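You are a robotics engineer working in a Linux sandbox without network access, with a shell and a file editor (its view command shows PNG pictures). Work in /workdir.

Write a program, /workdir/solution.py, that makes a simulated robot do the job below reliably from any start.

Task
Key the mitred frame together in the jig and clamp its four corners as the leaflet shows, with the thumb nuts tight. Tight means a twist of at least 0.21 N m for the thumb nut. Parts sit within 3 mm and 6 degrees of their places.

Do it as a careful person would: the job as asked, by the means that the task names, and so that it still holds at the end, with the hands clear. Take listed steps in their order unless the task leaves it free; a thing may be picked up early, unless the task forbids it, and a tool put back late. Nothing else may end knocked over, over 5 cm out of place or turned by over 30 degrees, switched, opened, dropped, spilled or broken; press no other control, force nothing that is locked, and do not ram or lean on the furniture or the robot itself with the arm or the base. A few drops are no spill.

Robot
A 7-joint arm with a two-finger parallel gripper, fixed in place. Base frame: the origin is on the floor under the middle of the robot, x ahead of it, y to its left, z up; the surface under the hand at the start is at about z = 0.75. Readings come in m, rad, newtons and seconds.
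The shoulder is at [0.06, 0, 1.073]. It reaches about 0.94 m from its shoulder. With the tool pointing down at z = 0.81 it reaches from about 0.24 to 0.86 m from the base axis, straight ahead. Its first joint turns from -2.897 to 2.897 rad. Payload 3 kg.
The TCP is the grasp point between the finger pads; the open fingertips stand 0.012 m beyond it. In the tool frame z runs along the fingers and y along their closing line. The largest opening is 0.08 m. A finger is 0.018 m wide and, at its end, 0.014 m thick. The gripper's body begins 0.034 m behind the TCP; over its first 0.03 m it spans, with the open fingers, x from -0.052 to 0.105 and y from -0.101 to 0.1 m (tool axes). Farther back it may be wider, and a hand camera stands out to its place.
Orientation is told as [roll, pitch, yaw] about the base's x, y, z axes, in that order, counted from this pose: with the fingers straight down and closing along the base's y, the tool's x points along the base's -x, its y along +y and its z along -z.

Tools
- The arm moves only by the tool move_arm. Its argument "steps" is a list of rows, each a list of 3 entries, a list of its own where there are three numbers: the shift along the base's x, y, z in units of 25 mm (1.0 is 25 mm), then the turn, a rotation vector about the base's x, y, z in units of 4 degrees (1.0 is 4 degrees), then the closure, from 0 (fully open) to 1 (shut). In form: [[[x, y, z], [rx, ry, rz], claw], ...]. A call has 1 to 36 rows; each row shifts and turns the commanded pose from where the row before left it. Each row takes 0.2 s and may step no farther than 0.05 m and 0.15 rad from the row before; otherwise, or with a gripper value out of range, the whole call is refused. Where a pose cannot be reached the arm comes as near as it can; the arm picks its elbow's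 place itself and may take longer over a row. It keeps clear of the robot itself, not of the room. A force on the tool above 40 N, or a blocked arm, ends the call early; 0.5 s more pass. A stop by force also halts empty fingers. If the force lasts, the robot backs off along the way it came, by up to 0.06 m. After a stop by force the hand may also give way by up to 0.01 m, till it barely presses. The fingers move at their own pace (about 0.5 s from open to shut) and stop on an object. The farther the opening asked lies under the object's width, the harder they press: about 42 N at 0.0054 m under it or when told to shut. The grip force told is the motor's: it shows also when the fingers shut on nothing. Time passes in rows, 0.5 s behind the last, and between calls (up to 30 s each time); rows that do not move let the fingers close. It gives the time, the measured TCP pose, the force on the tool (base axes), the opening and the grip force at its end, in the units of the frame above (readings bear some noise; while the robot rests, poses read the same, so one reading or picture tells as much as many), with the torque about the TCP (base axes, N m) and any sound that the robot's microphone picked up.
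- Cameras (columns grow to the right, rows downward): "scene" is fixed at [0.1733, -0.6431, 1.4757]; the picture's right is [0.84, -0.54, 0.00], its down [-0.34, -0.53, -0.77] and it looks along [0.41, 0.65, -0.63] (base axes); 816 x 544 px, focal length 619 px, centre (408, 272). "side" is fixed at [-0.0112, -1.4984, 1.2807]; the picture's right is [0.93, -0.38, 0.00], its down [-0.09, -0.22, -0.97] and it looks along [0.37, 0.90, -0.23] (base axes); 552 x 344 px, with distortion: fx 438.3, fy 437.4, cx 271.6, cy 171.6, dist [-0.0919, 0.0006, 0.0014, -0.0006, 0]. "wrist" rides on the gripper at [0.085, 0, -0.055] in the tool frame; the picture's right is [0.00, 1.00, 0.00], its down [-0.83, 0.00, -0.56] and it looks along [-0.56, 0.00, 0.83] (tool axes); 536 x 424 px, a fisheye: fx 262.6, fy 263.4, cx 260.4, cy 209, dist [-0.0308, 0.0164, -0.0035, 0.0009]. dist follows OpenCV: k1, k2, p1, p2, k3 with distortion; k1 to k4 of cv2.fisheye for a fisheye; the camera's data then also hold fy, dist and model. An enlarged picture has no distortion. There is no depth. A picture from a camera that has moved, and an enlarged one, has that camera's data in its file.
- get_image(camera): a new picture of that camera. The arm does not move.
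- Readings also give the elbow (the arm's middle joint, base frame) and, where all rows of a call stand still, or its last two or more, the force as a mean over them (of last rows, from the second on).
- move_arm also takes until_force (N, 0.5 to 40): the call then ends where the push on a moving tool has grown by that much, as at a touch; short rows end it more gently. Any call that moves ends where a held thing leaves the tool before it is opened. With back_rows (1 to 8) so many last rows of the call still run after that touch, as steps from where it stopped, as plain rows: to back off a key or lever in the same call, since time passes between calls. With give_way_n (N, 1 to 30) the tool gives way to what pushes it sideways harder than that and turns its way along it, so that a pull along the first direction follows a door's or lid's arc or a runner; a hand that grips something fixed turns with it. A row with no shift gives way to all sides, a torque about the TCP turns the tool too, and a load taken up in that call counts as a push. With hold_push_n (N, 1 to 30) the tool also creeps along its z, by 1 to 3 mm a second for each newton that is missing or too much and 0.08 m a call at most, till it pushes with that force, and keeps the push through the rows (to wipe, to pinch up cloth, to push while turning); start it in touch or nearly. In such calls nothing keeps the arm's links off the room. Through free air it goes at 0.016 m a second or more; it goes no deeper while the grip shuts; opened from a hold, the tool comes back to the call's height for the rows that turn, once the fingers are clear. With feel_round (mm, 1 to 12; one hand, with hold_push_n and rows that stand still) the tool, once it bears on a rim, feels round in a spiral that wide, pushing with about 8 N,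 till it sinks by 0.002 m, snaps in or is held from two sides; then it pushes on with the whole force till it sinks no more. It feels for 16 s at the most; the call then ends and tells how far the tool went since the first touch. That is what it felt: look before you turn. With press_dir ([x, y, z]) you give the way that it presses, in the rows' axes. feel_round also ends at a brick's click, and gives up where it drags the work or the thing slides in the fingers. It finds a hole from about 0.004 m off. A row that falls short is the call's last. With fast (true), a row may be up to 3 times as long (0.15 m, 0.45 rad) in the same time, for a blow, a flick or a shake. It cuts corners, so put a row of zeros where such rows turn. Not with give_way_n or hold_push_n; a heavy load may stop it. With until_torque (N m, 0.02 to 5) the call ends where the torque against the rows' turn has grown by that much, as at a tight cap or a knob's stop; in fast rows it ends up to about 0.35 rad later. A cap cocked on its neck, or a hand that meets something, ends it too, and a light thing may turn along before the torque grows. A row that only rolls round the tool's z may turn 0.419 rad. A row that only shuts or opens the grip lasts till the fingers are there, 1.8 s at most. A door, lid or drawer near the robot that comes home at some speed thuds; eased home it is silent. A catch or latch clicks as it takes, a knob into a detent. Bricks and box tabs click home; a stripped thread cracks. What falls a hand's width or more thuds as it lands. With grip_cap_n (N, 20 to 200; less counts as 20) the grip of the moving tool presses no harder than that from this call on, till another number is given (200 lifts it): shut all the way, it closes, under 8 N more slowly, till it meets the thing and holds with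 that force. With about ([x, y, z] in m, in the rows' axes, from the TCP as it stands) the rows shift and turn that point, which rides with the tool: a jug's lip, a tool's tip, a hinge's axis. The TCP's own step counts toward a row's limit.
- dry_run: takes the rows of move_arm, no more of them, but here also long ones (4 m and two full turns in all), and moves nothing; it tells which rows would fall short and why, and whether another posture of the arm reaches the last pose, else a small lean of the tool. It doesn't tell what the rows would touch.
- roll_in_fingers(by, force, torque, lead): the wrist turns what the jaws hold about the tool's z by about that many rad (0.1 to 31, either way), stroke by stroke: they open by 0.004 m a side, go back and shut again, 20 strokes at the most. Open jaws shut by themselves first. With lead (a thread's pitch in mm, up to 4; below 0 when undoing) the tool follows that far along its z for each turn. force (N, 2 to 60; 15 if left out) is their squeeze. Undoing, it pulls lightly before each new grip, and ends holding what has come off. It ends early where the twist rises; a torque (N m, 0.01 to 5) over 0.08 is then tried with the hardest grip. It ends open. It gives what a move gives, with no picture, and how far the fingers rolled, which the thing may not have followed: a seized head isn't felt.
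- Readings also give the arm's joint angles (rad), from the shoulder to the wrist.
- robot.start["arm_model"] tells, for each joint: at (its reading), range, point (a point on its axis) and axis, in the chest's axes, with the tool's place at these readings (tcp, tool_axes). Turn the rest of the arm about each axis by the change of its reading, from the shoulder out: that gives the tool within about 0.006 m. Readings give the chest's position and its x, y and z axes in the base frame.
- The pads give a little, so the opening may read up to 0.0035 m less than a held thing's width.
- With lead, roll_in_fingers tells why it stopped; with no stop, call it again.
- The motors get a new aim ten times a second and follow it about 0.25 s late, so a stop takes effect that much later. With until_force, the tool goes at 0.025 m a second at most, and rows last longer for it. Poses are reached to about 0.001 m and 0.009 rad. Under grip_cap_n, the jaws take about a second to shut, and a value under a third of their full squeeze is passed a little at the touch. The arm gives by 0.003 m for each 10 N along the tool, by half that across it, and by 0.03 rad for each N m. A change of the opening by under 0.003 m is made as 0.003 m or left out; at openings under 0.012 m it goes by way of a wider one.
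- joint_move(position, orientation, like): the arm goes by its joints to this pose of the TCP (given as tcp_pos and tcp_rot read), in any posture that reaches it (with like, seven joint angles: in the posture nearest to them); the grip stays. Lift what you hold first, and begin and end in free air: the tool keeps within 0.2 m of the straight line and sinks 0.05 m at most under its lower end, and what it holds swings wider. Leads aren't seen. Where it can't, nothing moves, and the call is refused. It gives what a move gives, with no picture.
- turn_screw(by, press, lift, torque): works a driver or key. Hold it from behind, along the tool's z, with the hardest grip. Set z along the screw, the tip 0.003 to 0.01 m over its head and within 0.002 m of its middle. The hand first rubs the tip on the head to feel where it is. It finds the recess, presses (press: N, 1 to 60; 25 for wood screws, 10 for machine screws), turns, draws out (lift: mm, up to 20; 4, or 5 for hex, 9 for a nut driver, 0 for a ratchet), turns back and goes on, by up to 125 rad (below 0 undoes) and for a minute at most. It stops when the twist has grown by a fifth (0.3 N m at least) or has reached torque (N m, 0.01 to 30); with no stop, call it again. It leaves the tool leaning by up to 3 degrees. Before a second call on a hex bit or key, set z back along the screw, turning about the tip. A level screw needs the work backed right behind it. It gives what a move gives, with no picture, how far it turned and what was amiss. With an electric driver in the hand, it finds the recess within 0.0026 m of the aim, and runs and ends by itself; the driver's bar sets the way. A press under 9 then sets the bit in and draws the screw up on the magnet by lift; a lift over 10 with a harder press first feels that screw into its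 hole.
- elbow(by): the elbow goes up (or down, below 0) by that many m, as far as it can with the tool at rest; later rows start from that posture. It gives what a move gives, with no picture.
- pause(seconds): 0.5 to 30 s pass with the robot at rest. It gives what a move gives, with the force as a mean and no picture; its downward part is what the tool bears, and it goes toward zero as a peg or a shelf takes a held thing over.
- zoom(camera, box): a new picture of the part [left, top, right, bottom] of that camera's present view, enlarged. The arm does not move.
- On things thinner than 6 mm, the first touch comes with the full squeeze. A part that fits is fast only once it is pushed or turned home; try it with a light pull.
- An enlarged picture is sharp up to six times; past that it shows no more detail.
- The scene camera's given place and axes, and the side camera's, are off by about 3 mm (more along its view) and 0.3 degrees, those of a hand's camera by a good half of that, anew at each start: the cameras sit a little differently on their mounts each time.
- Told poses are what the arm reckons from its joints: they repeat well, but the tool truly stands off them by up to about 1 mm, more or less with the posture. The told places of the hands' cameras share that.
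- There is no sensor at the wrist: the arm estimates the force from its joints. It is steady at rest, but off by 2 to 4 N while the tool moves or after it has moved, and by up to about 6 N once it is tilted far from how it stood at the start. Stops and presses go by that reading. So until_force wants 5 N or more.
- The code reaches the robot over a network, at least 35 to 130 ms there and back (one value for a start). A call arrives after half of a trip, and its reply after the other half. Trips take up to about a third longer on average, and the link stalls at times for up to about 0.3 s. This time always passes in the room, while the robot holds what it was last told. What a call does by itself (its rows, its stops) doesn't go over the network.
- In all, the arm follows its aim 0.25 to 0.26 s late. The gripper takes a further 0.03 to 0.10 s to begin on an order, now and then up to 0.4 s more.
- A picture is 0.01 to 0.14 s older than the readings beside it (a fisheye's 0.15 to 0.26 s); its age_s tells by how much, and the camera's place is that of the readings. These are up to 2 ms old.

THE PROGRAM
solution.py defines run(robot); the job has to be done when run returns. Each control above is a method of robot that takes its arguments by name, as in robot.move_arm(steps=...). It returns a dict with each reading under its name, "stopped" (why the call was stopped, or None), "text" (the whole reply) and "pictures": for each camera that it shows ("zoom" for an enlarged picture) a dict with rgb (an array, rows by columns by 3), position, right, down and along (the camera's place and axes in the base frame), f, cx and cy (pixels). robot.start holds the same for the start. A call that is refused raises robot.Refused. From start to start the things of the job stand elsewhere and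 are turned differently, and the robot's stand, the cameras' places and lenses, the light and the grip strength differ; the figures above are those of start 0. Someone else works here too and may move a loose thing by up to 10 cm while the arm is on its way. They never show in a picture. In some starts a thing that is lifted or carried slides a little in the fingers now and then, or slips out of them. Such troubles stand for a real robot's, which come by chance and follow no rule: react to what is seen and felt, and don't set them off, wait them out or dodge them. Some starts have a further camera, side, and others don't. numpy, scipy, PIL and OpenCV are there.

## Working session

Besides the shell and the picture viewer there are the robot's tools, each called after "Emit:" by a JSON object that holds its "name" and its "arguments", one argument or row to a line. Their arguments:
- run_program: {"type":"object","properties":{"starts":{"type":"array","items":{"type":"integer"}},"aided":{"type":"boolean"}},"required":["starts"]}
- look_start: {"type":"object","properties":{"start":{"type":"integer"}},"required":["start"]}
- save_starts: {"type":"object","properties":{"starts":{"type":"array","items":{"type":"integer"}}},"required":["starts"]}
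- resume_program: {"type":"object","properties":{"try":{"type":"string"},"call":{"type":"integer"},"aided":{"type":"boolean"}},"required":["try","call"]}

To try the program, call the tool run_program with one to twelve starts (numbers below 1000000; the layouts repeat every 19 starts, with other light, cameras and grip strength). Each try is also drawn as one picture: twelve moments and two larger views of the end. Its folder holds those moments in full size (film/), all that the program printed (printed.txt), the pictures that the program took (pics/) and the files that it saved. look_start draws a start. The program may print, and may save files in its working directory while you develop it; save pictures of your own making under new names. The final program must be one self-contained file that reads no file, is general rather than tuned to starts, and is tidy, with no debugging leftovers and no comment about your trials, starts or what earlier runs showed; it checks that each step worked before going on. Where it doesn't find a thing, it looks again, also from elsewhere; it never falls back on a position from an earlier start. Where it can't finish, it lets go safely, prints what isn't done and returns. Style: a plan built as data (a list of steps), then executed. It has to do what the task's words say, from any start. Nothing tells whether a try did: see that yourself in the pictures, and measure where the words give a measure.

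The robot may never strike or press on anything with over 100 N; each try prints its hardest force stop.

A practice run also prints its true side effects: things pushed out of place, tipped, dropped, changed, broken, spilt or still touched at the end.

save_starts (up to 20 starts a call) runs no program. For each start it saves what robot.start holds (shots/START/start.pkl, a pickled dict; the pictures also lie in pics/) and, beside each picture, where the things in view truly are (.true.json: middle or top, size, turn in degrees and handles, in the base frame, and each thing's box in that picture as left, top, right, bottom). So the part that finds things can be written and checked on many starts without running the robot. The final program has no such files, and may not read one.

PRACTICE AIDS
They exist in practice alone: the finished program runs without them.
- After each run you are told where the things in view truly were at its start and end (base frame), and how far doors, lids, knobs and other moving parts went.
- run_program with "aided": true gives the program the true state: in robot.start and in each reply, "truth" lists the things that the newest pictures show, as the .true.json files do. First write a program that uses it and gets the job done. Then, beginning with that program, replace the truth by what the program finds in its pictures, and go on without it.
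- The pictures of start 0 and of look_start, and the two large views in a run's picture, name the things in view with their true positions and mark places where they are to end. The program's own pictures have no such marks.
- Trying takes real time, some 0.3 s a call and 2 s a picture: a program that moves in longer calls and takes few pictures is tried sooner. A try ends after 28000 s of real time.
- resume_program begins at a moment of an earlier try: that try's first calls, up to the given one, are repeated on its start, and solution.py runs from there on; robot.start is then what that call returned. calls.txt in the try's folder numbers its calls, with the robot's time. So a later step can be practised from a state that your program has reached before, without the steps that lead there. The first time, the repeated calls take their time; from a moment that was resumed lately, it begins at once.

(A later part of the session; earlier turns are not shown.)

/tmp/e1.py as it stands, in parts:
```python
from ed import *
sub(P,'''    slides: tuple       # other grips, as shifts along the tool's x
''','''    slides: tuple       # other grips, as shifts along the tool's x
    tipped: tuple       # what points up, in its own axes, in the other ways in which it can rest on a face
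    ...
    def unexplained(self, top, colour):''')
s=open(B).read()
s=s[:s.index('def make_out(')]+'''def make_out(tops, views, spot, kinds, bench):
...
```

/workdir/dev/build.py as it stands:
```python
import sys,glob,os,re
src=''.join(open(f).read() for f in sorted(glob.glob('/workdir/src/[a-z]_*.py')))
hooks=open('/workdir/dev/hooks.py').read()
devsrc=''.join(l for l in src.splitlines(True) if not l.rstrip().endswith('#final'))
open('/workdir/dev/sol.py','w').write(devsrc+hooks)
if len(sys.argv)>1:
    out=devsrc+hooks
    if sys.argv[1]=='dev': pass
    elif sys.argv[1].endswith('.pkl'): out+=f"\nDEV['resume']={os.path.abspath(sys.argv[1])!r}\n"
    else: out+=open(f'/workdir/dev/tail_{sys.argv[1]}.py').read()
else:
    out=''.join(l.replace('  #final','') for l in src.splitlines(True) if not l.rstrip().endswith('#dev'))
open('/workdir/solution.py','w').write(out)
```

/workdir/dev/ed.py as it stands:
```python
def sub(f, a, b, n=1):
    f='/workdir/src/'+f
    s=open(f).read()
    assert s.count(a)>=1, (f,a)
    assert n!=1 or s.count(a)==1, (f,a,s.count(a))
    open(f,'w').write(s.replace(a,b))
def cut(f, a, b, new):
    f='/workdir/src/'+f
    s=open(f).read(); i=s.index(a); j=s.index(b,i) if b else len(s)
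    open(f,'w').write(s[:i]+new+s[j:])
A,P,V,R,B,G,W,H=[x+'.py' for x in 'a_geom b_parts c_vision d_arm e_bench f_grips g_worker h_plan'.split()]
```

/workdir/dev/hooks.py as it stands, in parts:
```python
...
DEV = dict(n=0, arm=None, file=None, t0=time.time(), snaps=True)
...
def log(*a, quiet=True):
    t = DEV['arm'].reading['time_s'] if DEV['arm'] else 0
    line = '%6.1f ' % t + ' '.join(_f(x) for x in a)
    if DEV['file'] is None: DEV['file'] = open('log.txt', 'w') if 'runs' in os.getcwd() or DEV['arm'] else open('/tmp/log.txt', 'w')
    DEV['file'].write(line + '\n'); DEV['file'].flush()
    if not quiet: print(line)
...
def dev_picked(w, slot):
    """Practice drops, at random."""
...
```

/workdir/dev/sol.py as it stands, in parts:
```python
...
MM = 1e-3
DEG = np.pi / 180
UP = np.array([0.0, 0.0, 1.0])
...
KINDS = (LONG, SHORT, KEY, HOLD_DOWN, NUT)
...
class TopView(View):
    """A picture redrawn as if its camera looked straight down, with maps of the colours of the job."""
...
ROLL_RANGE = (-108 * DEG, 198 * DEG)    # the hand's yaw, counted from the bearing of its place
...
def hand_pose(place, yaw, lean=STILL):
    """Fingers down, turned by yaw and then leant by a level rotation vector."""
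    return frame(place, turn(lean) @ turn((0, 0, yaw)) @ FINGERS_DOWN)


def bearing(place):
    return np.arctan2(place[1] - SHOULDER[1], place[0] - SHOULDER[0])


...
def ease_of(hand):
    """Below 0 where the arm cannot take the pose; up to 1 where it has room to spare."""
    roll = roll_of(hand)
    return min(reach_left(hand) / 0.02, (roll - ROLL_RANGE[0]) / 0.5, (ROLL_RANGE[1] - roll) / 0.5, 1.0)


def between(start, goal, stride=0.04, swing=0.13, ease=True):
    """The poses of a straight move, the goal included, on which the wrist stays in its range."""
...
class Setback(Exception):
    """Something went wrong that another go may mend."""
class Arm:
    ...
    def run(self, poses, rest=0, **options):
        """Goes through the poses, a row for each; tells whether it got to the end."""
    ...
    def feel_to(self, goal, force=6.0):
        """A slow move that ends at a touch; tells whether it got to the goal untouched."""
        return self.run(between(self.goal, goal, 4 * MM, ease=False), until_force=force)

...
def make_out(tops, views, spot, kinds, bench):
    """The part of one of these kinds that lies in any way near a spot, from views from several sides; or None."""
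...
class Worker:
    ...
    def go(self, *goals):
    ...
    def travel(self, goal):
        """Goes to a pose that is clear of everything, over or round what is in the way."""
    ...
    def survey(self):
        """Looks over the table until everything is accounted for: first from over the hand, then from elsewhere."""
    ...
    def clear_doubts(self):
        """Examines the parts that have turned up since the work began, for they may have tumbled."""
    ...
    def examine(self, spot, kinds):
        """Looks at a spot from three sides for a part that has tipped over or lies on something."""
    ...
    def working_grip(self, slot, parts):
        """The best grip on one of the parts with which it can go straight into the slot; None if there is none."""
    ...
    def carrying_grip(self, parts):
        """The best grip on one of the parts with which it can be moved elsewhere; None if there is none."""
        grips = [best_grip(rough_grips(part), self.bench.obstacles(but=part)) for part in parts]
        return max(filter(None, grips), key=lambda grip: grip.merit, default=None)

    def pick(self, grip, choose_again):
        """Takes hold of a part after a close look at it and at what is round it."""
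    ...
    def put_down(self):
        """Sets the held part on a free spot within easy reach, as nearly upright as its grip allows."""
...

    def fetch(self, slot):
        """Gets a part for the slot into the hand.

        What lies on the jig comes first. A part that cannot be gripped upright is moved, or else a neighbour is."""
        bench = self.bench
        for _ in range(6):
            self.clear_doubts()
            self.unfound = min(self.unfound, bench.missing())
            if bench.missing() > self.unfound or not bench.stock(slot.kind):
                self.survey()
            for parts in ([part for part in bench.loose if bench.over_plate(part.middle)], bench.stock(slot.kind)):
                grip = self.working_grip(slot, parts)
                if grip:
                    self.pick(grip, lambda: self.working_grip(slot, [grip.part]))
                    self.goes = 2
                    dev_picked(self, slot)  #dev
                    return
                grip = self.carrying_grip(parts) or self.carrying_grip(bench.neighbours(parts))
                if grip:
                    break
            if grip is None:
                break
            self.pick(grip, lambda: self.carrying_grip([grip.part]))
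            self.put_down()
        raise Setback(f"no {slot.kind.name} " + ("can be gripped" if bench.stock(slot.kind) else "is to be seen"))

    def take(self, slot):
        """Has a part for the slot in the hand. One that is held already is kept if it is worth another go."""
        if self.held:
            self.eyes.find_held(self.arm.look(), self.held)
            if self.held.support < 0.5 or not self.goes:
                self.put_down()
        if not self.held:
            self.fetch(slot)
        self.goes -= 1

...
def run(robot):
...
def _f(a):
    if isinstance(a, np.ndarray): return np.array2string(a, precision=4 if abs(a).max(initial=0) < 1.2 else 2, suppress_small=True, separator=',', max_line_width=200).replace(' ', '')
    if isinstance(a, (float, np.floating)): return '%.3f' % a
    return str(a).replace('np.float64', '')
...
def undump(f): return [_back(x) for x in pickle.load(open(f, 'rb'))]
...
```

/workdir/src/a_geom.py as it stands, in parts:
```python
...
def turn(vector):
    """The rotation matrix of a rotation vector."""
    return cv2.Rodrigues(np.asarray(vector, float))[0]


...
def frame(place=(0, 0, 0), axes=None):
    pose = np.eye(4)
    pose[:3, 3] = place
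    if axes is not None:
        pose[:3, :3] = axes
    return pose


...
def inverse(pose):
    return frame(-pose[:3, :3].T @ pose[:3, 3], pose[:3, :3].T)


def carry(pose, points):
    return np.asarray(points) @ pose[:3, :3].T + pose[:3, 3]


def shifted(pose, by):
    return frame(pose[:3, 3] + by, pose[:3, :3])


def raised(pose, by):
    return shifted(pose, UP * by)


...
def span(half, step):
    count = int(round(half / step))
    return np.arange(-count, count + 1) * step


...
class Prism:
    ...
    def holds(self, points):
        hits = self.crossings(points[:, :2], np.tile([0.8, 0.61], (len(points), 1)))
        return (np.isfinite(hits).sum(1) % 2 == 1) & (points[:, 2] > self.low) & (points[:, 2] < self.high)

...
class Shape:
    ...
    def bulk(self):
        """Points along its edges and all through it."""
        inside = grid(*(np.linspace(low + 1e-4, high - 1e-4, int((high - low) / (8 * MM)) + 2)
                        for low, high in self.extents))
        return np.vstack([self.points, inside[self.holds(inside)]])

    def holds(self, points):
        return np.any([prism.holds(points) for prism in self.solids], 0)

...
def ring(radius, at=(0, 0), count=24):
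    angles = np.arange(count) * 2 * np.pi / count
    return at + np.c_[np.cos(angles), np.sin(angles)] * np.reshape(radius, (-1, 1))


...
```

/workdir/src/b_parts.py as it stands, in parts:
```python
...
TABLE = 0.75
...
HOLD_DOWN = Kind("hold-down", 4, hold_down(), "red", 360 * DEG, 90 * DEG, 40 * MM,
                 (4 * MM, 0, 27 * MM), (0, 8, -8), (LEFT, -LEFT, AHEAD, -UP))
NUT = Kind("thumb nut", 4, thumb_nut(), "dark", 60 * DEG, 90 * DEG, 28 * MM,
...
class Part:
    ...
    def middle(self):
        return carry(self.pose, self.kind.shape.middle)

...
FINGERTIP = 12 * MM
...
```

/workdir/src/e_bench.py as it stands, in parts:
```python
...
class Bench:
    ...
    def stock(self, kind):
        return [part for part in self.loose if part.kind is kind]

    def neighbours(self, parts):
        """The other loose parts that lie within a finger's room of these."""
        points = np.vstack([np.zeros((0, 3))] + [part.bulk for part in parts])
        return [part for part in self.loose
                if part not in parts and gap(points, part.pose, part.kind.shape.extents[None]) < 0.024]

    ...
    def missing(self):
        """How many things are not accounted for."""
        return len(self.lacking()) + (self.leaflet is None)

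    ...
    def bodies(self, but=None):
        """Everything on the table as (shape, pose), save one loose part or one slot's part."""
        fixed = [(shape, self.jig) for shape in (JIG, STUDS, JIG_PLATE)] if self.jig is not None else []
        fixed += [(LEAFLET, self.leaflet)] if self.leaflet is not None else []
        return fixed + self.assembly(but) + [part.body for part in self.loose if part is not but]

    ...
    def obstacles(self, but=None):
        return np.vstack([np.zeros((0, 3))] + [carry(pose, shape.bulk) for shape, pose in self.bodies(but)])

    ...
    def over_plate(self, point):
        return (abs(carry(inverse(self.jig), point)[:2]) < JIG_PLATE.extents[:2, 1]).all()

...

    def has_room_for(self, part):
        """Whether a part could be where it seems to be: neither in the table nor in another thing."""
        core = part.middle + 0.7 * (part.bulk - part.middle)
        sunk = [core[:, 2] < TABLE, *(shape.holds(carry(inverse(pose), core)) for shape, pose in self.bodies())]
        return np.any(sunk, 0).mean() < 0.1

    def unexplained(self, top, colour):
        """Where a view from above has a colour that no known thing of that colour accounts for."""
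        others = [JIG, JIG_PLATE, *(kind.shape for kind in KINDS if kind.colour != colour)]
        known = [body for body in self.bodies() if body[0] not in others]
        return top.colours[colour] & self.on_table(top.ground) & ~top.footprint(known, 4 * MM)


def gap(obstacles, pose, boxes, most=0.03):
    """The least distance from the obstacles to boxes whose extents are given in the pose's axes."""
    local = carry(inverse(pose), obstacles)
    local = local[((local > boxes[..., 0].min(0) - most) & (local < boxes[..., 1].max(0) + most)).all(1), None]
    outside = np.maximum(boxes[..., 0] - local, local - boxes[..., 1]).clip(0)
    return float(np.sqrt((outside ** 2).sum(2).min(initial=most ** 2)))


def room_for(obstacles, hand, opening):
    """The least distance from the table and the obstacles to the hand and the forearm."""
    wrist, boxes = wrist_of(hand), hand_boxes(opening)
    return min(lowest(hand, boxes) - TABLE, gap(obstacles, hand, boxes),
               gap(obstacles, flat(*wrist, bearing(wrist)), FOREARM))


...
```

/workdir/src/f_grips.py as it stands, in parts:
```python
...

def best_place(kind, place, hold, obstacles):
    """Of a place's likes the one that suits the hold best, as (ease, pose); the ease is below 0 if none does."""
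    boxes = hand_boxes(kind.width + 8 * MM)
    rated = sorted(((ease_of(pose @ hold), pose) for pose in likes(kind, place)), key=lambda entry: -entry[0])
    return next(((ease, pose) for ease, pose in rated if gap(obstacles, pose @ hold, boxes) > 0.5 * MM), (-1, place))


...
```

```bash
cd /workdir && python3 - <<'EOF'
s=open('/tmp/e1.py').read()
s="from ed import *\nB2='/workdir/src/'+B\n"+s[s.index("s=open(B).read()"):].replace("open(B)","open(B2)").replace("open(B,","open(B2,")
open('/tmp/e2.py','w').write(s)
EOF
dev/py /tmp/e2.py && python3 dev/build.py dev && cat > dev/t_stray.py <<'EOF'
from off import *
import sol
for f in [f for p in sys.argv[1:] for f in sorted(glob.glob('/workdir/runs/'+p+'*stray.pkl'))]:
    src,tc,views,spot,ks,bench=undump(f)
    tops=[TopView(v,tc) for v in src]
    out=[]
    sol.log=lambda *a,**k: out.append(a)
    t=time.time(); make_out(tops,views,spot,[KINDS[k] for k in ks],bench)
    print(f.split('/')[-3],f.split('/')[-1][:3],'%.0fs'%(time.time()-t),' '.join(a[2][1:]+'x'*(not a[4]) for a in out[:-1]),'|',' '.join(sol._f(x) for x in out[-1][1:]),flush=True)
EOF
dev/py dev/t_stray.py '022_start8/dumps/0[0-1][0-9]' > /tmp/new1.txt &  dev/py dev/t_stray.py '022_start8/dumps/0[2-3][0-9]' '022_start10/dumps/*' > /tmp/new2.txt; wait; cat /tmp/new1.txt /tmp/new2.txt | cut -c10-170
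```

```text
8 001 16s .44x .34 .36 .79 .79 .79 .79 | long moulding 0.791 [0.6391,0.0272,0.7838] up [-0.0015,-0.0064,1.]
8 002 2s .86 | long moulding 0.857 [0.3999,0.1092,0.7596] up [0.0014,0.0343,0.9994]
8 003 1s .23 .91 | butterfly key 0.909 [0.4929,-0.0419,0.7584] up [0.0223,0.9997,0.0034]
8 004 8s .17x .23x .17 .40x .40x .32x .34x | butterfly key 0.170 [0.5112,-0.1828,0.7613] up [0.9985,-0.0554,-0.0009]
8 005 8s .22x .18x .16 .23 .20 .20 .19 | butterfly key 0.232 [0.4139,-0.172,0.7698] up [0.6393,0.5515,0.5358]
8 006 8s .35x .42x .22x .25 .25 .23 .24 | butterfly key 0.255 [0.4683,-0.0559,0.7964] up [0.5313,0.6855,0.4978]
8 007 8s .24x .21x .50x .43x .35x .37x .26x | butterfly key 0.000 [0.5426,-0.22,0.7794] up [0.,0.,1.]
8 008 8s .12x .11x .13x .23x .17 .13x .22x | butterfly key 0.171 [0.7033,-0.0279,0.8008] up [0.4937,0.7031,0.5118]
8 009 7s .19x .29x .36x .83 .82 .82 .83 | butterfly key 0.828 [0.493,-0.0418,0.7581] up [0.0279,0.9996,-0.0039]
8 010 8s .81 .18 .20 .81 .81 .81 .81 | butterfly key 0.811 [0.6105,-0.1893,0.7647] up [0.0165,0.0047,0.9999]
8 011 8s .24 .74 .34 .73 .73 .73 .73 | butterfly key 0.735 [0.6255,-0.1537,0.7587] up [-0.0129,0.9996,0.0267]
8 012 6s .75 .19 .20 .40x .26x .22x .23x | butterfly key 0.755 [0.6435,-0.2217,0.7648] up [0.0017,-0.0024,1.]
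8 013 0s .88 | butterfly key 0.875 [0.4287,0.0556,0.7647] up [-0.0091,-0.0021,1.]
8 014 1s .18 .86 | butterfly key 0.855 [0.6149,-0.1864,0.7583] up [-0.0218,0.9997,-0.0092]
8 015 7s .25 .69 .35 .71 .69 .69 .71 | butterfly key 0.708 [0.6038,-0.1858,0.7579] up [0.0664,0.9978,0.0022]
8 016 0s .88 | butterfly key 0.880 [0.5826,-0.1939,0.7647] up [0.0081,0.001,1.]
8 017 11s .13 .24 .10 .09 .15 .91 .91 .91 .91 | hold-down 0.914 [0.5366,-0.1422,0.7776] up [0.4312,-0.0013,0.9023]
8 018 1s .91 | hold-down 0.913 [0.5498,-0.221,0.7656] up [0.0036,0.002,1.]
8 019 3s .72 .31 .30 .13 .90 | hold-down 0.901 [0.5773,-0.2962,0.7653] up [-0.0011,-0.0026,-1.]
8 020 11s .15 .24 .19 .43 .14 .75 .75 .58 .74 | hold-down 0.754 [0.5991,-0.2971,0.7821] up [-1.,-0.0056,0.0052]
8 021 11s .78 .31 .34 .24 .52 .78 .78 .78 .78 | hold-down 0.781 [0.6114,-0.2763,0.7653] up [-0.0007,0.0056,1.]
8 022 0s .90 | thumb nut 0.896 [0.6968,-0.1605,0.7599] up [0.0021,0.0032,1.]
8 023 8s .64x .20x .24x .78 .78 .78 .78 | thumb nut 0.780 [0.6484,-0.0032,0.7841] up [0.003,-0.0003,-1.]
8 024 7s .20 .66 .16 .68 .20 .22 .21 | thumb nut 0.682 [0.6059,-0.1932,0.7645] up [-0.8551,0.5184,-0.0034]
8 025 7s .19 .78 .16 .77 .78 .25 .19 | thumb nut 0.779 [0.606,-0.1932,0.7644] up [-0.0086,1.,0.0002]
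8 026 8s .19x .19x .14x .77x .77x .77x .56x | thumb nut 0.000 [0.7064,-0.1347,0.7745] up [0.,0.,1.]
8 027 1s .19 .87 | thumb nut 0.869 [0.6058,-0.1929,0.7642] up [-0.0039,1.,-0.0051]
8 028 6s .19x .16x .04x .47 .46 .48 .28 | thumb nut 0.475 [0.7719,-0.0241,0.8066] up [-0.7765,0.5588,0.2912]
8 029 7s .10x .12x .11x .13x .19x .10x .10x | thumb nut 0.000 [0.6497,-0.028,0.7745] up [0.,0.,1.]
8 030 7s .20 .74 .18 .75 .26 .23 .26 | thumb nut 0.748 [0.6058,-0.1931,0.7643] up [-0.8732,0.4874,0.0016]
8 031 7s .06 .08 .06 .73 .73 .30 .24 | thumb nut 0.730 [0.6061,-0.193,0.764] up [-0.8682,0.4963,-0.0007]
8 032 7s .05x .14x .04x .17x .11 .15x .20 | thumb nut 0.197 [0.7266,-0.0263,0.8221] up [-0.6637,-0.1554,0.7316]
8 033 7s .13x .22x .09x .22 .26x .23 .24x | thumb nut 0.228 [0.7792,0.0107,0.8184] up [-0.5696,0.047,-0.8206]
8 034 1s .17 .18 .13 | thumb nut 0.184 [1.0586,-0.1026,0.7639] up [0.0157,0.9994,0.032]
8 035 7s .19x .11x .18x .34x .30x .23 .22x | thumb nut 0.231 [0.7896,-0.057,0.7858] up [-0.9456,0.2392,0.2207]
8 036 7s .06 .09x .08 .23x .18 .19 .11x | thumb nut 0.192 [0.6422,0.2348,0.7605] up [-0.8618,0.489,0.1345]
8 037 6s .10 .16 .03 .50x .51x .31x .33x | thumb nut 0.165 [0.8306,0.0548,0.7634] up [-0.0132,0.9967,-0.0806]
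10 001 2s .89 | long moulding 0.886 [0.6439,0.2961,0.7599] up [-0.0006,0.0122,0.9999]
```

```bash
cd /workdir && cat > /tmp/e3.py <<'EOF'
from ed import *
sub(P,"(LEFT, -LEFT, AHEAD, -UP))","(LEFT, -LEFT, AHEAD, -AHEAD, -UP))")
cut(B,'    def has_room_for(self, part):','    def unexplained(','''    def admits(self, part):
        """Whether a part could be where it seems to be: resting on something, and not sunk into anything."""
        core = part.middle + 0.7 * (part.bulk - part.middle)
        sunk = [core[:, 2] < TABLE, *(shape.holds(carry(inverse(pose), core)) for shape, pose in self.bodies())]
        aloft = min(part.bulk[:, 2].min() - TABLE, gap(self.obstacles(), part.pose, part.kind.shape.extents[None]))
        return np.any(sunk, 0).mean() < 0.1 and aloft < 4 * MM

''')
sub(B,'bench.has_room_for(part)','bench.admits(part)',n=2)
sub(G,'def best_place(','''def best_drag(part, obstacles):
    """A pose for shut fingers on top of a part and a level shift that draws it into the open; None if there is none."""
    heights, boxes = part.bulk[:, 2], part.kind.shape.extents[None]
    top, beside = [*part.middle[:2], heights.max()], obstacles[obstacles[:, 2] > heights.min() + 2 * MM]

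    def merit(shift):
        room = sum(gap(beside, shifted(part.pose, shift * share), boxes) for share in (0.25, 0.5, 1))
        return room - 0.2 * np.linalg.norm(part.middle + shift - [0.5, 0, TABLE])

    shifts = sorted(np.c_[ring(0.04, count=12), np.zeros(12)], key=merit, reverse=True)
    rolls = sorted(np.mean(ROLL_RANGE) + span(120 * DEG, 30 * DEG), key=abs)
    for shift, lean, roll in itertools.product(shifts[:3], (0, 25 * DEG, -25 * DEG), rolls):
        hand = hand_pose(top, bearing(top) + roll) @ frame(axes=turn((0, lean, 0))) @ frame((0, 0, -FINGERTIP))
        if all(ease_of(pose) > 0.1 and room_for(obstacles, pose, 0) > 2 * MM
               for pose in (shifted(hand, shift * share) for share in np.linspace(0, 1, 5))):
            return hand, shift
    return None


def best_place(''')
cut(W,'    def fetch(self, slot):','    def take(self, slot):','''    def drag(self, part, hand, shift):
        """Draws a part along the table, with the shut fingers pressing lightly on its top."""
        arm = self.arm
        self.travel(raised(hand, 0.05))
        arm.grip(0)
        self.go(raised(hand, 0.01))
        self.bench.loose.remove(part)
        if not arm.feel_to(raised(hand, -8 * MM)):
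            arm.run(between(arm.goal, shifted(arm.goal, shift), 4 * MM), hold_push_n=5, press_dir=(-UP).tolist())
        log('dragged', part.kind.name, part.middle, shift, (arm.hand - hand)[:3, 3], arm.reading['contact_force'])  #dev
        arm.goal = arm.hand
        self.go(raised(arm.goal, 0.05))
        self.examine(part.middle + shift, [part.kind])

    def free_one(self, parts):
        """Moves one of the parts, or else a neighbour, for a better grip; tells whether there was a way to."""
        grip = self.carrying_grip(parts) or self.carrying_grip(self.bench.neighbours(parts))
        if grip:
            self.pick(grip, lambda: self.carrying_grip([grip.part]))
            self.put_down()
            return True
        for part in parts:
            way = best_drag(part, self.bench.obstacles(but=part))
            if way:
                self.drag(part, *way)
                return True
        return False

    def fetch(self, slot):
        """Gets a part for the slot into the hand. What lies on the jig comes first."""
        bench = self.bench
        dev_before(self, slot)  #dev
        for _ in range(6):
            self.clear_doubts()
            self.unfound = min(self.unfound, bench.missing())
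            if bench.missing() > self.unfound or not bench.stock(slot.kind):
                self.survey()
            for parts in ([part for part in bench.loose if bench.over_plate(part.middle)], bench.stock(slot.kind)):
                grip = self.working_grip(slot, parts)
                if grip:
                    self.pick(grip, lambda: self.working_grip(slot, [grip.part]))
                    self.goes = 2
                    dev_picked(self, slot)  #dev
                    return
                if self.free_one(parts):
                    break
            else:
                break
        for part in bench.stock(slot.kind):
            part.doubtful = True
        raise Setback(f"no {slot.kind.name} " + ("can be gripped" if bench.stock(slot.kind) else "is to be seen"))

''')
open('/workdir/dev/hooks.py','a').write('''def dev_before(w, slot):
    """Practice drags."""
    if slot.kind.name not in DEV.get('drags', ()) or slot in DEV.setdefault('dragged', []) or not w.bench.stock(slot.kind): return
    DEV['dragged'].append(slot)
    part = w.bench.stock(slot.kind)[0]
    way = best_drag(part, w.bench.obstacles(but=part))
    w.begun = True
    if way: w.drag(part, *way)
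    else: log('no drag', part.kind.name, part.middle)
''')
EOF
dev/py /tmp/e3.py && echo '{"drop_p":{"long moulding":0.4,"short moulding":0.4},"drags":["short moulding","butterfly key","hold-down","thumb nut"],"skip_run":true,"limit":2000}' > dev/conf.json && python3 dev/build.py drops && dev/py dev/t_stray.py '022_start8/dumps/028' '022_start8/dumps/001' '022_start8/dumps/017' '022_start8/dumps/023'; (nohup dev/py dev/t_stray.py '019_start*/dumps/*' '020_start3/dumps/*' > /tmp/old1.txt 2>&1 &)
```

```text
022_start8 028 6s .19x .16x .04x .47x .46 .48 .28x | thumb nut 0.475 [0.7719,-0.0241,0.8066] up [-0.7765,0.5588,0.2912]
022_start8 001 13s .44x .34 .36 .79 .79 .79 .79 | long moulding 0.791 [0.6391,0.0272,0.7838] up [-0.0015,-0.0064,1.]
022_start8 017 13s .13 .24 .10 .09 .13 .15 .91 .91 .91 .91 | hold-down 0.914 [0.5366,-0.1422,0.7776] up [0.4312,-0.0013,0.9023]
022_start8 023 8s .64x .20x .24x .78 .78 .78 .78 | thumb nut 0.780 [0.6484,-0.0032,0.7841] up [0.003,-0.0003,-1.]
```

Emit:
{"name": "run_program", "arguments": {
  "starts": [10]
}}

```text
start 10: the program ran to its end; ended at 1139 s after 716 calls; force stops 1, the hardest at 40 N; side effects: none; picture: runs/024_start10/film.png
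truly, at the start (base frame, m): long mitred moulding middle [0.665, 0.278, 0.759], turned -175.0 degrees; short mitred moulding middle [0.678, 0.422, 0.759], turned 7.0 degrees; long mitred moulding middle [0.665, 0.343, 0.759], turned 0.0 degrees; short mitred moulding middle [0.767, 0.488, 0.759], turned -1.0 degrees; butterfly key middle [0.837, -0.161, 0.764], turned -121.0 degrees; corner hold-down middle [0.581, -0.207, 0.765], turned 131.0 degrees; butterfly key middle [0.466, 0.042, 0.764], turned 68.0 degrees; corner hold-down middle [0.401, -0.201, 0.765], turned -169.0 degrees; butterfly key middle [0.824, -0.27, 0.764], turned -56.0 degrees; corner hold-down middle [0.81, -0.405, 0.765], turned 152.0 degrees; butterfly key middle [0.738, -0.219, 0.764], turned -31.0 degrees; corner hold-down middle [0.651, -0.374, 0.765], turned -141.0 degrees; thumb nut middle [0.446, -0.401, 0.759], turned -35.0 degrees; thumb nut middle [0.409, -0.052, 0.759], turned 147.0 degrees; thumb nut middle [0.655, -0.227, 0.759], turned 84.0 degrees; thumb nut middle [0.682, -0.297, 0.759], turned -113.0 degrees
truly, at the end (base frame, m): long mitred moulding middle [0.737, 0.051, 0.777], turned 90.0 degrees; short mitred moulding middle [0.665, 0.152, 0.777], turned -180.0 degrees; long mitred moulding middle [0.593, 0.05, 0.777], turned -90.0 degrees; short mitred moulding middle [0.665, -0.052, 0.777], turned 0.0 degrees; butterfly key middle [0.593, 0.151, 0.782], turned -134.0 degrees; corner hold-down middle [0.567, 0.179, 0.783], turned -45.0 degrees; butterfly key middle [0.737, 0.152, 0.782], turned 136.0 degrees; corner hold-down middle [0.765, -0.079, 0.783], turned 135.0 degrees; butterfly key middle [0.593, -0.052, 0.782], turned 135.0 degrees; corner hold-down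 middle [0.567, -0.079, 0.783], turned 45.0 degrees; butterfly key middle [0.737, -0.051, 0.782], turned -135.0 degrees; corner hold-down middle [0.764, 0.18, 0.783], turned -135.0 degrees; thumb nut middle [0.559, 0.186, 0.814], turned -43.0 degrees; thumb nut middle [0.771, -0.086, 0.814], turned 49.0 degrees; thumb nut middle [0.559, -0.086, 0.814], turned -75.0 degrees; thumb nut middle [0.771, 0.186, 0.814], turned -170.0 degrees
fit the near long moulding: the long moulding slipped out of the fingers
Done.
```

```bash
cd /workdir && dev/lg 024_start10 0 1200 200 | grep -E "dragged|no drag|make out|STOPPED|unwound|DROPPED|SETBACK|put down|met" | cut -c1-190; cat /tmp/old1.txt | awk -F'|' '{print substr($1,1,18), $2}' | cut -c1-110
```

```text
  97.5 DROPPED long moulding lean -0.101 jig axes [0.0122,0.2524,0.0545]
  97.5 SETBACK fit the near long moulding the long moulding slipped out of the fingers
 119.6 make out long moulding 0.752 [0.6787,0.2916,0.7593] up [0.,0.0124,0.9999]
 184.0 dragged short moulding [0.6774,0.4219,0.759] [-0.,-0.04,0.] [0.0011,-0.0401,0.0008] [-1.0, 0.2, 4.0]
 199.9 make out short moulding 0.769 [0.6793,0.3903,0.7597] up [-0.0036,0.0114,0.9999]
 251.2 dragged short moulding [0.7668,0.4883,0.759] [-0.02,-0.0346,0.] [-0.02,-0.0346,0.0043] [-0.6, 2.1, 5.1]
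 272.4 make out short moulding 0.900 [0.7535,0.4638,0.7601] up [-0.0005,0.0037,1.]
 293.9 put down short moulding [0.58,0.3507,0.75] up [0.,0.,1.] lean [-0.0025,-0.438,0.] -0.493
 309.9 make out short moulding 0.803 [0.5801,0.3515,0.7596] up [-0.0011,0.0076,1.]
 347.3 dragged butterfly key [0.7377,-0.2188,0.7644] [-0.02,0.0346,0.] [-0.0196,0.0345,0.001] [0.7, -2.4, 5.9]
 362.9 make out butterfly key 0.834 [0.7253,-0.1952,0.7649] up [-0.0011,-0.0028,1.]
 408.2 dragged butterfly key [0.8238,-0.2697,0.7644] [-0.0346,0.02,0.] [-0.0341,0.0202,0.0057] [-0.8, 0.6, 3.3]
 427.3 make out butterfly key 0.880 [0.8005,-0.2479,0.7626] up [1.,-0.0044,0.]
 459.9 dragged butterfly key [0.8368,-0.1608,0.7644] [-0.0346,-0.02,0.] [0.0002,0.0009,-0.0079] [0.5, -1.2, 0.4]
 475.8 make out butterfly key 0.879 [0.7649,-0.1872,0.7652] up [0.0012,-0.001,1.]
 522.4 STOPPED stopped in row 11: the force on the tool passed its limit at 40 N (the readings are from after the stop); the commanded pose is now the measured one [0.7677,-0.2293,0.7866] [-
 522.4 dragged butterfly key [0.8005,-0.2479,0.7626] [-0.0346,0.02,0.] [-0.0328,0.0186,0.] [-1.9, -0.3, 3.0]
 538.2 make out butterfly key 0.924 [0.7779,-0.2347,0.7627] up [1.,0.0059,-0.0024]
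 564.0 put down butterfly key [0.4623,-0.3101,0.7521] up [0.1707,0.0031,0.9853] lean [0.2951,0.8213,0.] 0.431
 581.4 make out butterfly key 0.953 [0.4619,-0.3099,0.7649] up [-0.0014,0.001,1.]
 623.9 dragged hold-down [0.8101,-0.404,0.765] [-0.02,0.0346,0.] [-0.0189,0.0347,0.0041] [-0.3, -1.4, 4.4]
 644.2 make out hold-down 0.871 [0.791,-0.3692,0.7658] up [0.0036,-0.0099,0.9999]
 682.7 dragged hold-down [0.5811,-0.2065,0.765] [-0.04,0.,0.] [-0.0395,0.0005,0.0002] [3.0, -1.0, 4.8]
 698.5 make out hold-down 0.866 [0.5413,-0.2061,0.7653] up [-0.0006,-0.0178,0.9998]
 743.0 dragged hold-down [0.791,-0.3692,0.765] [-0.02,0.0346,0.] [-0.0187,0.0351,0.0041] [1.8, -2.5, 6.5]
 762.8 make out hold-down 0.819 [0.773,-0.3347,0.7659] up [0.0009,-0.0185,0.9998]
 817.5 dragged hold-down [0.773,-0.3347,0.765] [0.,0.04,0.] [0.0004,0.0391,0.0007] [0.6, -2.5, 3.9]
 833.1 make out hold-down 0.856 [0.773,-0.2962,0.7658] up [-0.0008,-0.0185,0.9998]
 873.5 dragged thumb nut [0.6549,-0.2261,0.7595] [-0.02,0.0346,0.] [-0.0192,0.0343,0.0005] [0.1, -1.9, 4.9]
 889.1 make out thumb nut 0.843 [0.6361,-0.1927,0.7598] up [0.0021,-0.0042,1.]
 945.3 dragged thumb nut [0.4457,-0.4006,0.7595] [0.,0.04,0.] [-0.0004,0.0398,0.0003] [-1.1, -2.2, 3.8]
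 960.9 make out thumb nut 0.907 [0.4466,-0.3657,0.7597] up [0.0026,0.0054,1.]
1004.6 dragged thumb nut [0.6361,-0.1927,0.7595] [-0.0346,0.02,0.] [-0.035,0.0196,0.0006] [-1.3, -0.7, 5.0]
1020.2 make out thumb nut 0.750 [0.6017,-0.1739,0.7599] up [-0.0018,-0.0031,1.]
1077.6 dragged thumb nut [0.6017,-0.1739,0.7595] [-0.04,0.,0.] [-0.0387,0.0005,0.0003] [-0.2, -0.3, 6.1]
1093.5 make out thumb nut 0.913 [0.5638,-0.174,0.7597] up [0.0077,-0.0006,1.]
019_start3 001 4s   long moulding 0.857 [0.7045,0.1594,0.7851] up [0.0043,1.,0.0005]
019_start3 002 16s  long moulding 0.817 [0.7042,0.16,0.7851] up [-0.0026,1.,-0.0047]
019_start3 003 15s  long moulding 0.824 [0.7043,0.1601,0.7848] up [-0.0042,1.,-0.0024]
019_start3 004 15s  long moulding 0.845 [0.7043,0.1596,0.7849] up [0.0034,1.,0.0028]
019_start3 005 13s  long moulding 0.793 [0.3891,0.1652,0.7683] up [-0.0188,0.9998,0.0011]
019_start3 006 12s  long moulding 0.634 [0.4002,0.1826,0.7736] up [-0.0521,0.9985,-0.016]
019_start3 007 13s  long moulding 0.740 [0.4035,0.1796,0.7785] up [-0.0795,0.9968,-0.0088]
019_start3 008 13s  long moulding 0.723 [0.4029,0.1792,0.7781] up [-0.082,0.9966,-0.0092]
019_start3 009 13s  long moulding 0.747 [0.4035,0.1796,0.7783] up [-0.0783,0.9969,-0.0073]
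019_start3 010 13s  long moulding 0.814 [0.403,0.1796,0.7779] up [-0.0805,0.9967,-0.0106]
019_start3 011 13s  long moulding 0.768 [0.4036,0.1797,0.7783] up [-0.0786,0.9969,-0.0086]
019_start3 012 14s  long moulding 0.790 [0.4034,0.1795,0.7783] up [0.0793,0.9968,0.0096]
019_start3 013 13s  long moulding 0.741 [0.4036,0.1797,0.7785] up [0.0788,0.9969,0.0072]
019_start3 014 13s  long moulding 0.714 [0.4033,0.1794,0.7778] up [0.0809,0.9967,0.0083]
019_start3 015 14s  long moulding 0.744 [0.4035,0.1796,0.7782] up [0.0796,0.9968,0.0066]
019_start3 016 13s  long moulding 0.765 [0.4033,0.1795,0.7782] up [0.0806,0.9967,0.0099]
019_start3 017 13s  long moulding 0.694 [0.4034,0.1796,0.7785] up [0.0779,0.9969,0.0052]
019_start3 018 13s  long moulding 0.761 [0.4029,0.1795,0.7778] up [0.0826,0.9965,0.0093]
019_start3 019 14s  long moulding 0.845 [0.4036,0.1797,0.7783] up [0.079,0.9968,0.0094]
019_start3 020 15s  long moulding 0.740 [0.4034,0.1794,0.7778] up [-0.08,0.9968,-0.0084]
019_start3 021 15s  long moulding 0.732 [0.4034,0.1797,0.7784] up [0.0789,0.9969,0.0068]
019_start3 022 13s  long moulding 0.707 [0.4036,0.1795,0.7785] up [-0.0797,0.9968,-0.0086]
019_start3 023 14s  long moulding 0.730 [0.4036,0.1796,0.7784] up [-0.0783,0.9969,-0.0072]
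019_start3 024 15s  long moulding 0.869 [0.4034,0.1797,0.7785] up [0.0801,0.9967,0.0105]
019_start7 001 9s   butterfly key 0.279 [0.7544,0.2331,0.7595] up [-0.9887,0.0965,0.1145]
019_start7 002 8s   butterfly key 0.331 [0.792,0.2336,0.7605] up [-0.9956,0.0936,0.]
019_start7 003 9s   butterfly key 0.320 [0.6865,0.2348,0.7627] up [0.9958,0.0904,-0.013]
019_start7 004 7s   butterfly key 0.295 [0.7611,0.2363,0.7755] up [0.534,0.6623,0.5256]
019_start7 005 9s   butterfly key 0.317 [0.8182,0.2336,0.7602] up [-0.996,-0.0898,0.0006]
019_start7 006 9s   butterfly key 0.765 [0.7638,0.3282,0.7582] up [0.0313,0.9993,-0.022]
020_start3 001 16s  long moulding 0.801 [0.513,0.1584,0.7759] up [0.1354,0.0876,0.9869]
020_start3 002 17s  long moulding 0.837 [0.5138,0.1587,0.7763] up [0.1301,0.0867,0.9877]
020_start3 003 16s  long moulding 0.753 [0.4011,0.1706,0.7589] up [-0.0076,-0.0226,0.9997]
020_start3 004 6s   butterfly key 0.496 [0.6209,0.2189,0.7851] up [-0.1069,0.6267,0.7719]
020_start3 005 14s  short moulding 0.676 [0.6307,0.3829,0.7726] up [0.1334,0.1009,0.9859]
020_start3 006 15s  short moulding 0.685 [0.6303,0.3833,0.7725] up [0.1323,0.114,0.9846]
020_start3 007 15s  short moulding 0.733 [0.6302,0.3833,0.7721] up [0.1315,0.0942,0.9868]
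020_start3 008 14s  short moulding 0.668 [0.6306,0.3835,0.7722] up [0.128,0.0988,0.9868]
020_start3 009 8s   thumb nut 0.689 [0.6554,-0.3632,0.7582] up [0.0101,-0.0002,0.9999]
020_start3 010 9s   butterfly key 0.539 [0.7126,-0.2269,0.7629] up [0.0373,0.0418,0.9984]
020_start3 011 18s  thumb nut 0.851 [0.8871,-0.2746,0.758] up [0.0012,-0.0404,0.9992]
020_start3 012 9s   butterfly key 0.730 [0.7503,-0.3787,0.7625] up [0.0029,-0.0006,1.]
020_start3 013 15s  short moulding 0.760 [0.6269,0.3866,0.7695] up [0.1257,0.0975,0.9873]
020_start3 014 15s  short moulding 0.733 [0.627,0.3864,0.7697] up [0.1267,0.093,0.9876]
020_start3 015 13s  short moulding 0.786 [0.6268,0.3864,0.7694] up [0.1253,0.1007,0.987]
020_start3 016 14s  short moulding 0.706 [0.6267,0.3863,0.7701] up [0.1252,0.1065,0.9864]
020_start3 017 15s  short moulding 0.787 [0.6269,0.3864,0.7695] up [0.1267,0.1012,0.9868]
020_start3 018 14s  short moulding 0.729 [0.6272,0.3864,0.7701] up [0.1262,0.1045,0.9865]
```

```bash
cd /workdir && cat > /tmp/e4.py <<'EOF'
from ed import *
sub(W,'''        self.travel(raised(hand, 0.05))
        arm.grip(0)
        self.go(raised(hand, 0.01))
        self.bench.loose.remove(part)
        if not arm.feel_to(raised(hand, -8 * MM)):
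            arm.run(between(arm.goal, shifted(arm.goal, shift), 4 * MM), hold_push_n=5, press_dir=(-UP).tolist())
''','''        self.travel(raised(hand, 0.05))
        arm.grip(0)
        self.bench.loose.remove(part)
        if not arm.feel_to(raised(hand, -8 * MM)):
            arm.run(between(arm.goal, shifted(arm.goal, shift), 2 * MM), hold_push_n=5, press_dir=(-UP).tolist())
''')
EOF
dev/py /tmp/e4.py && python3 dev/build.py dev
```

```text
(no output)
```

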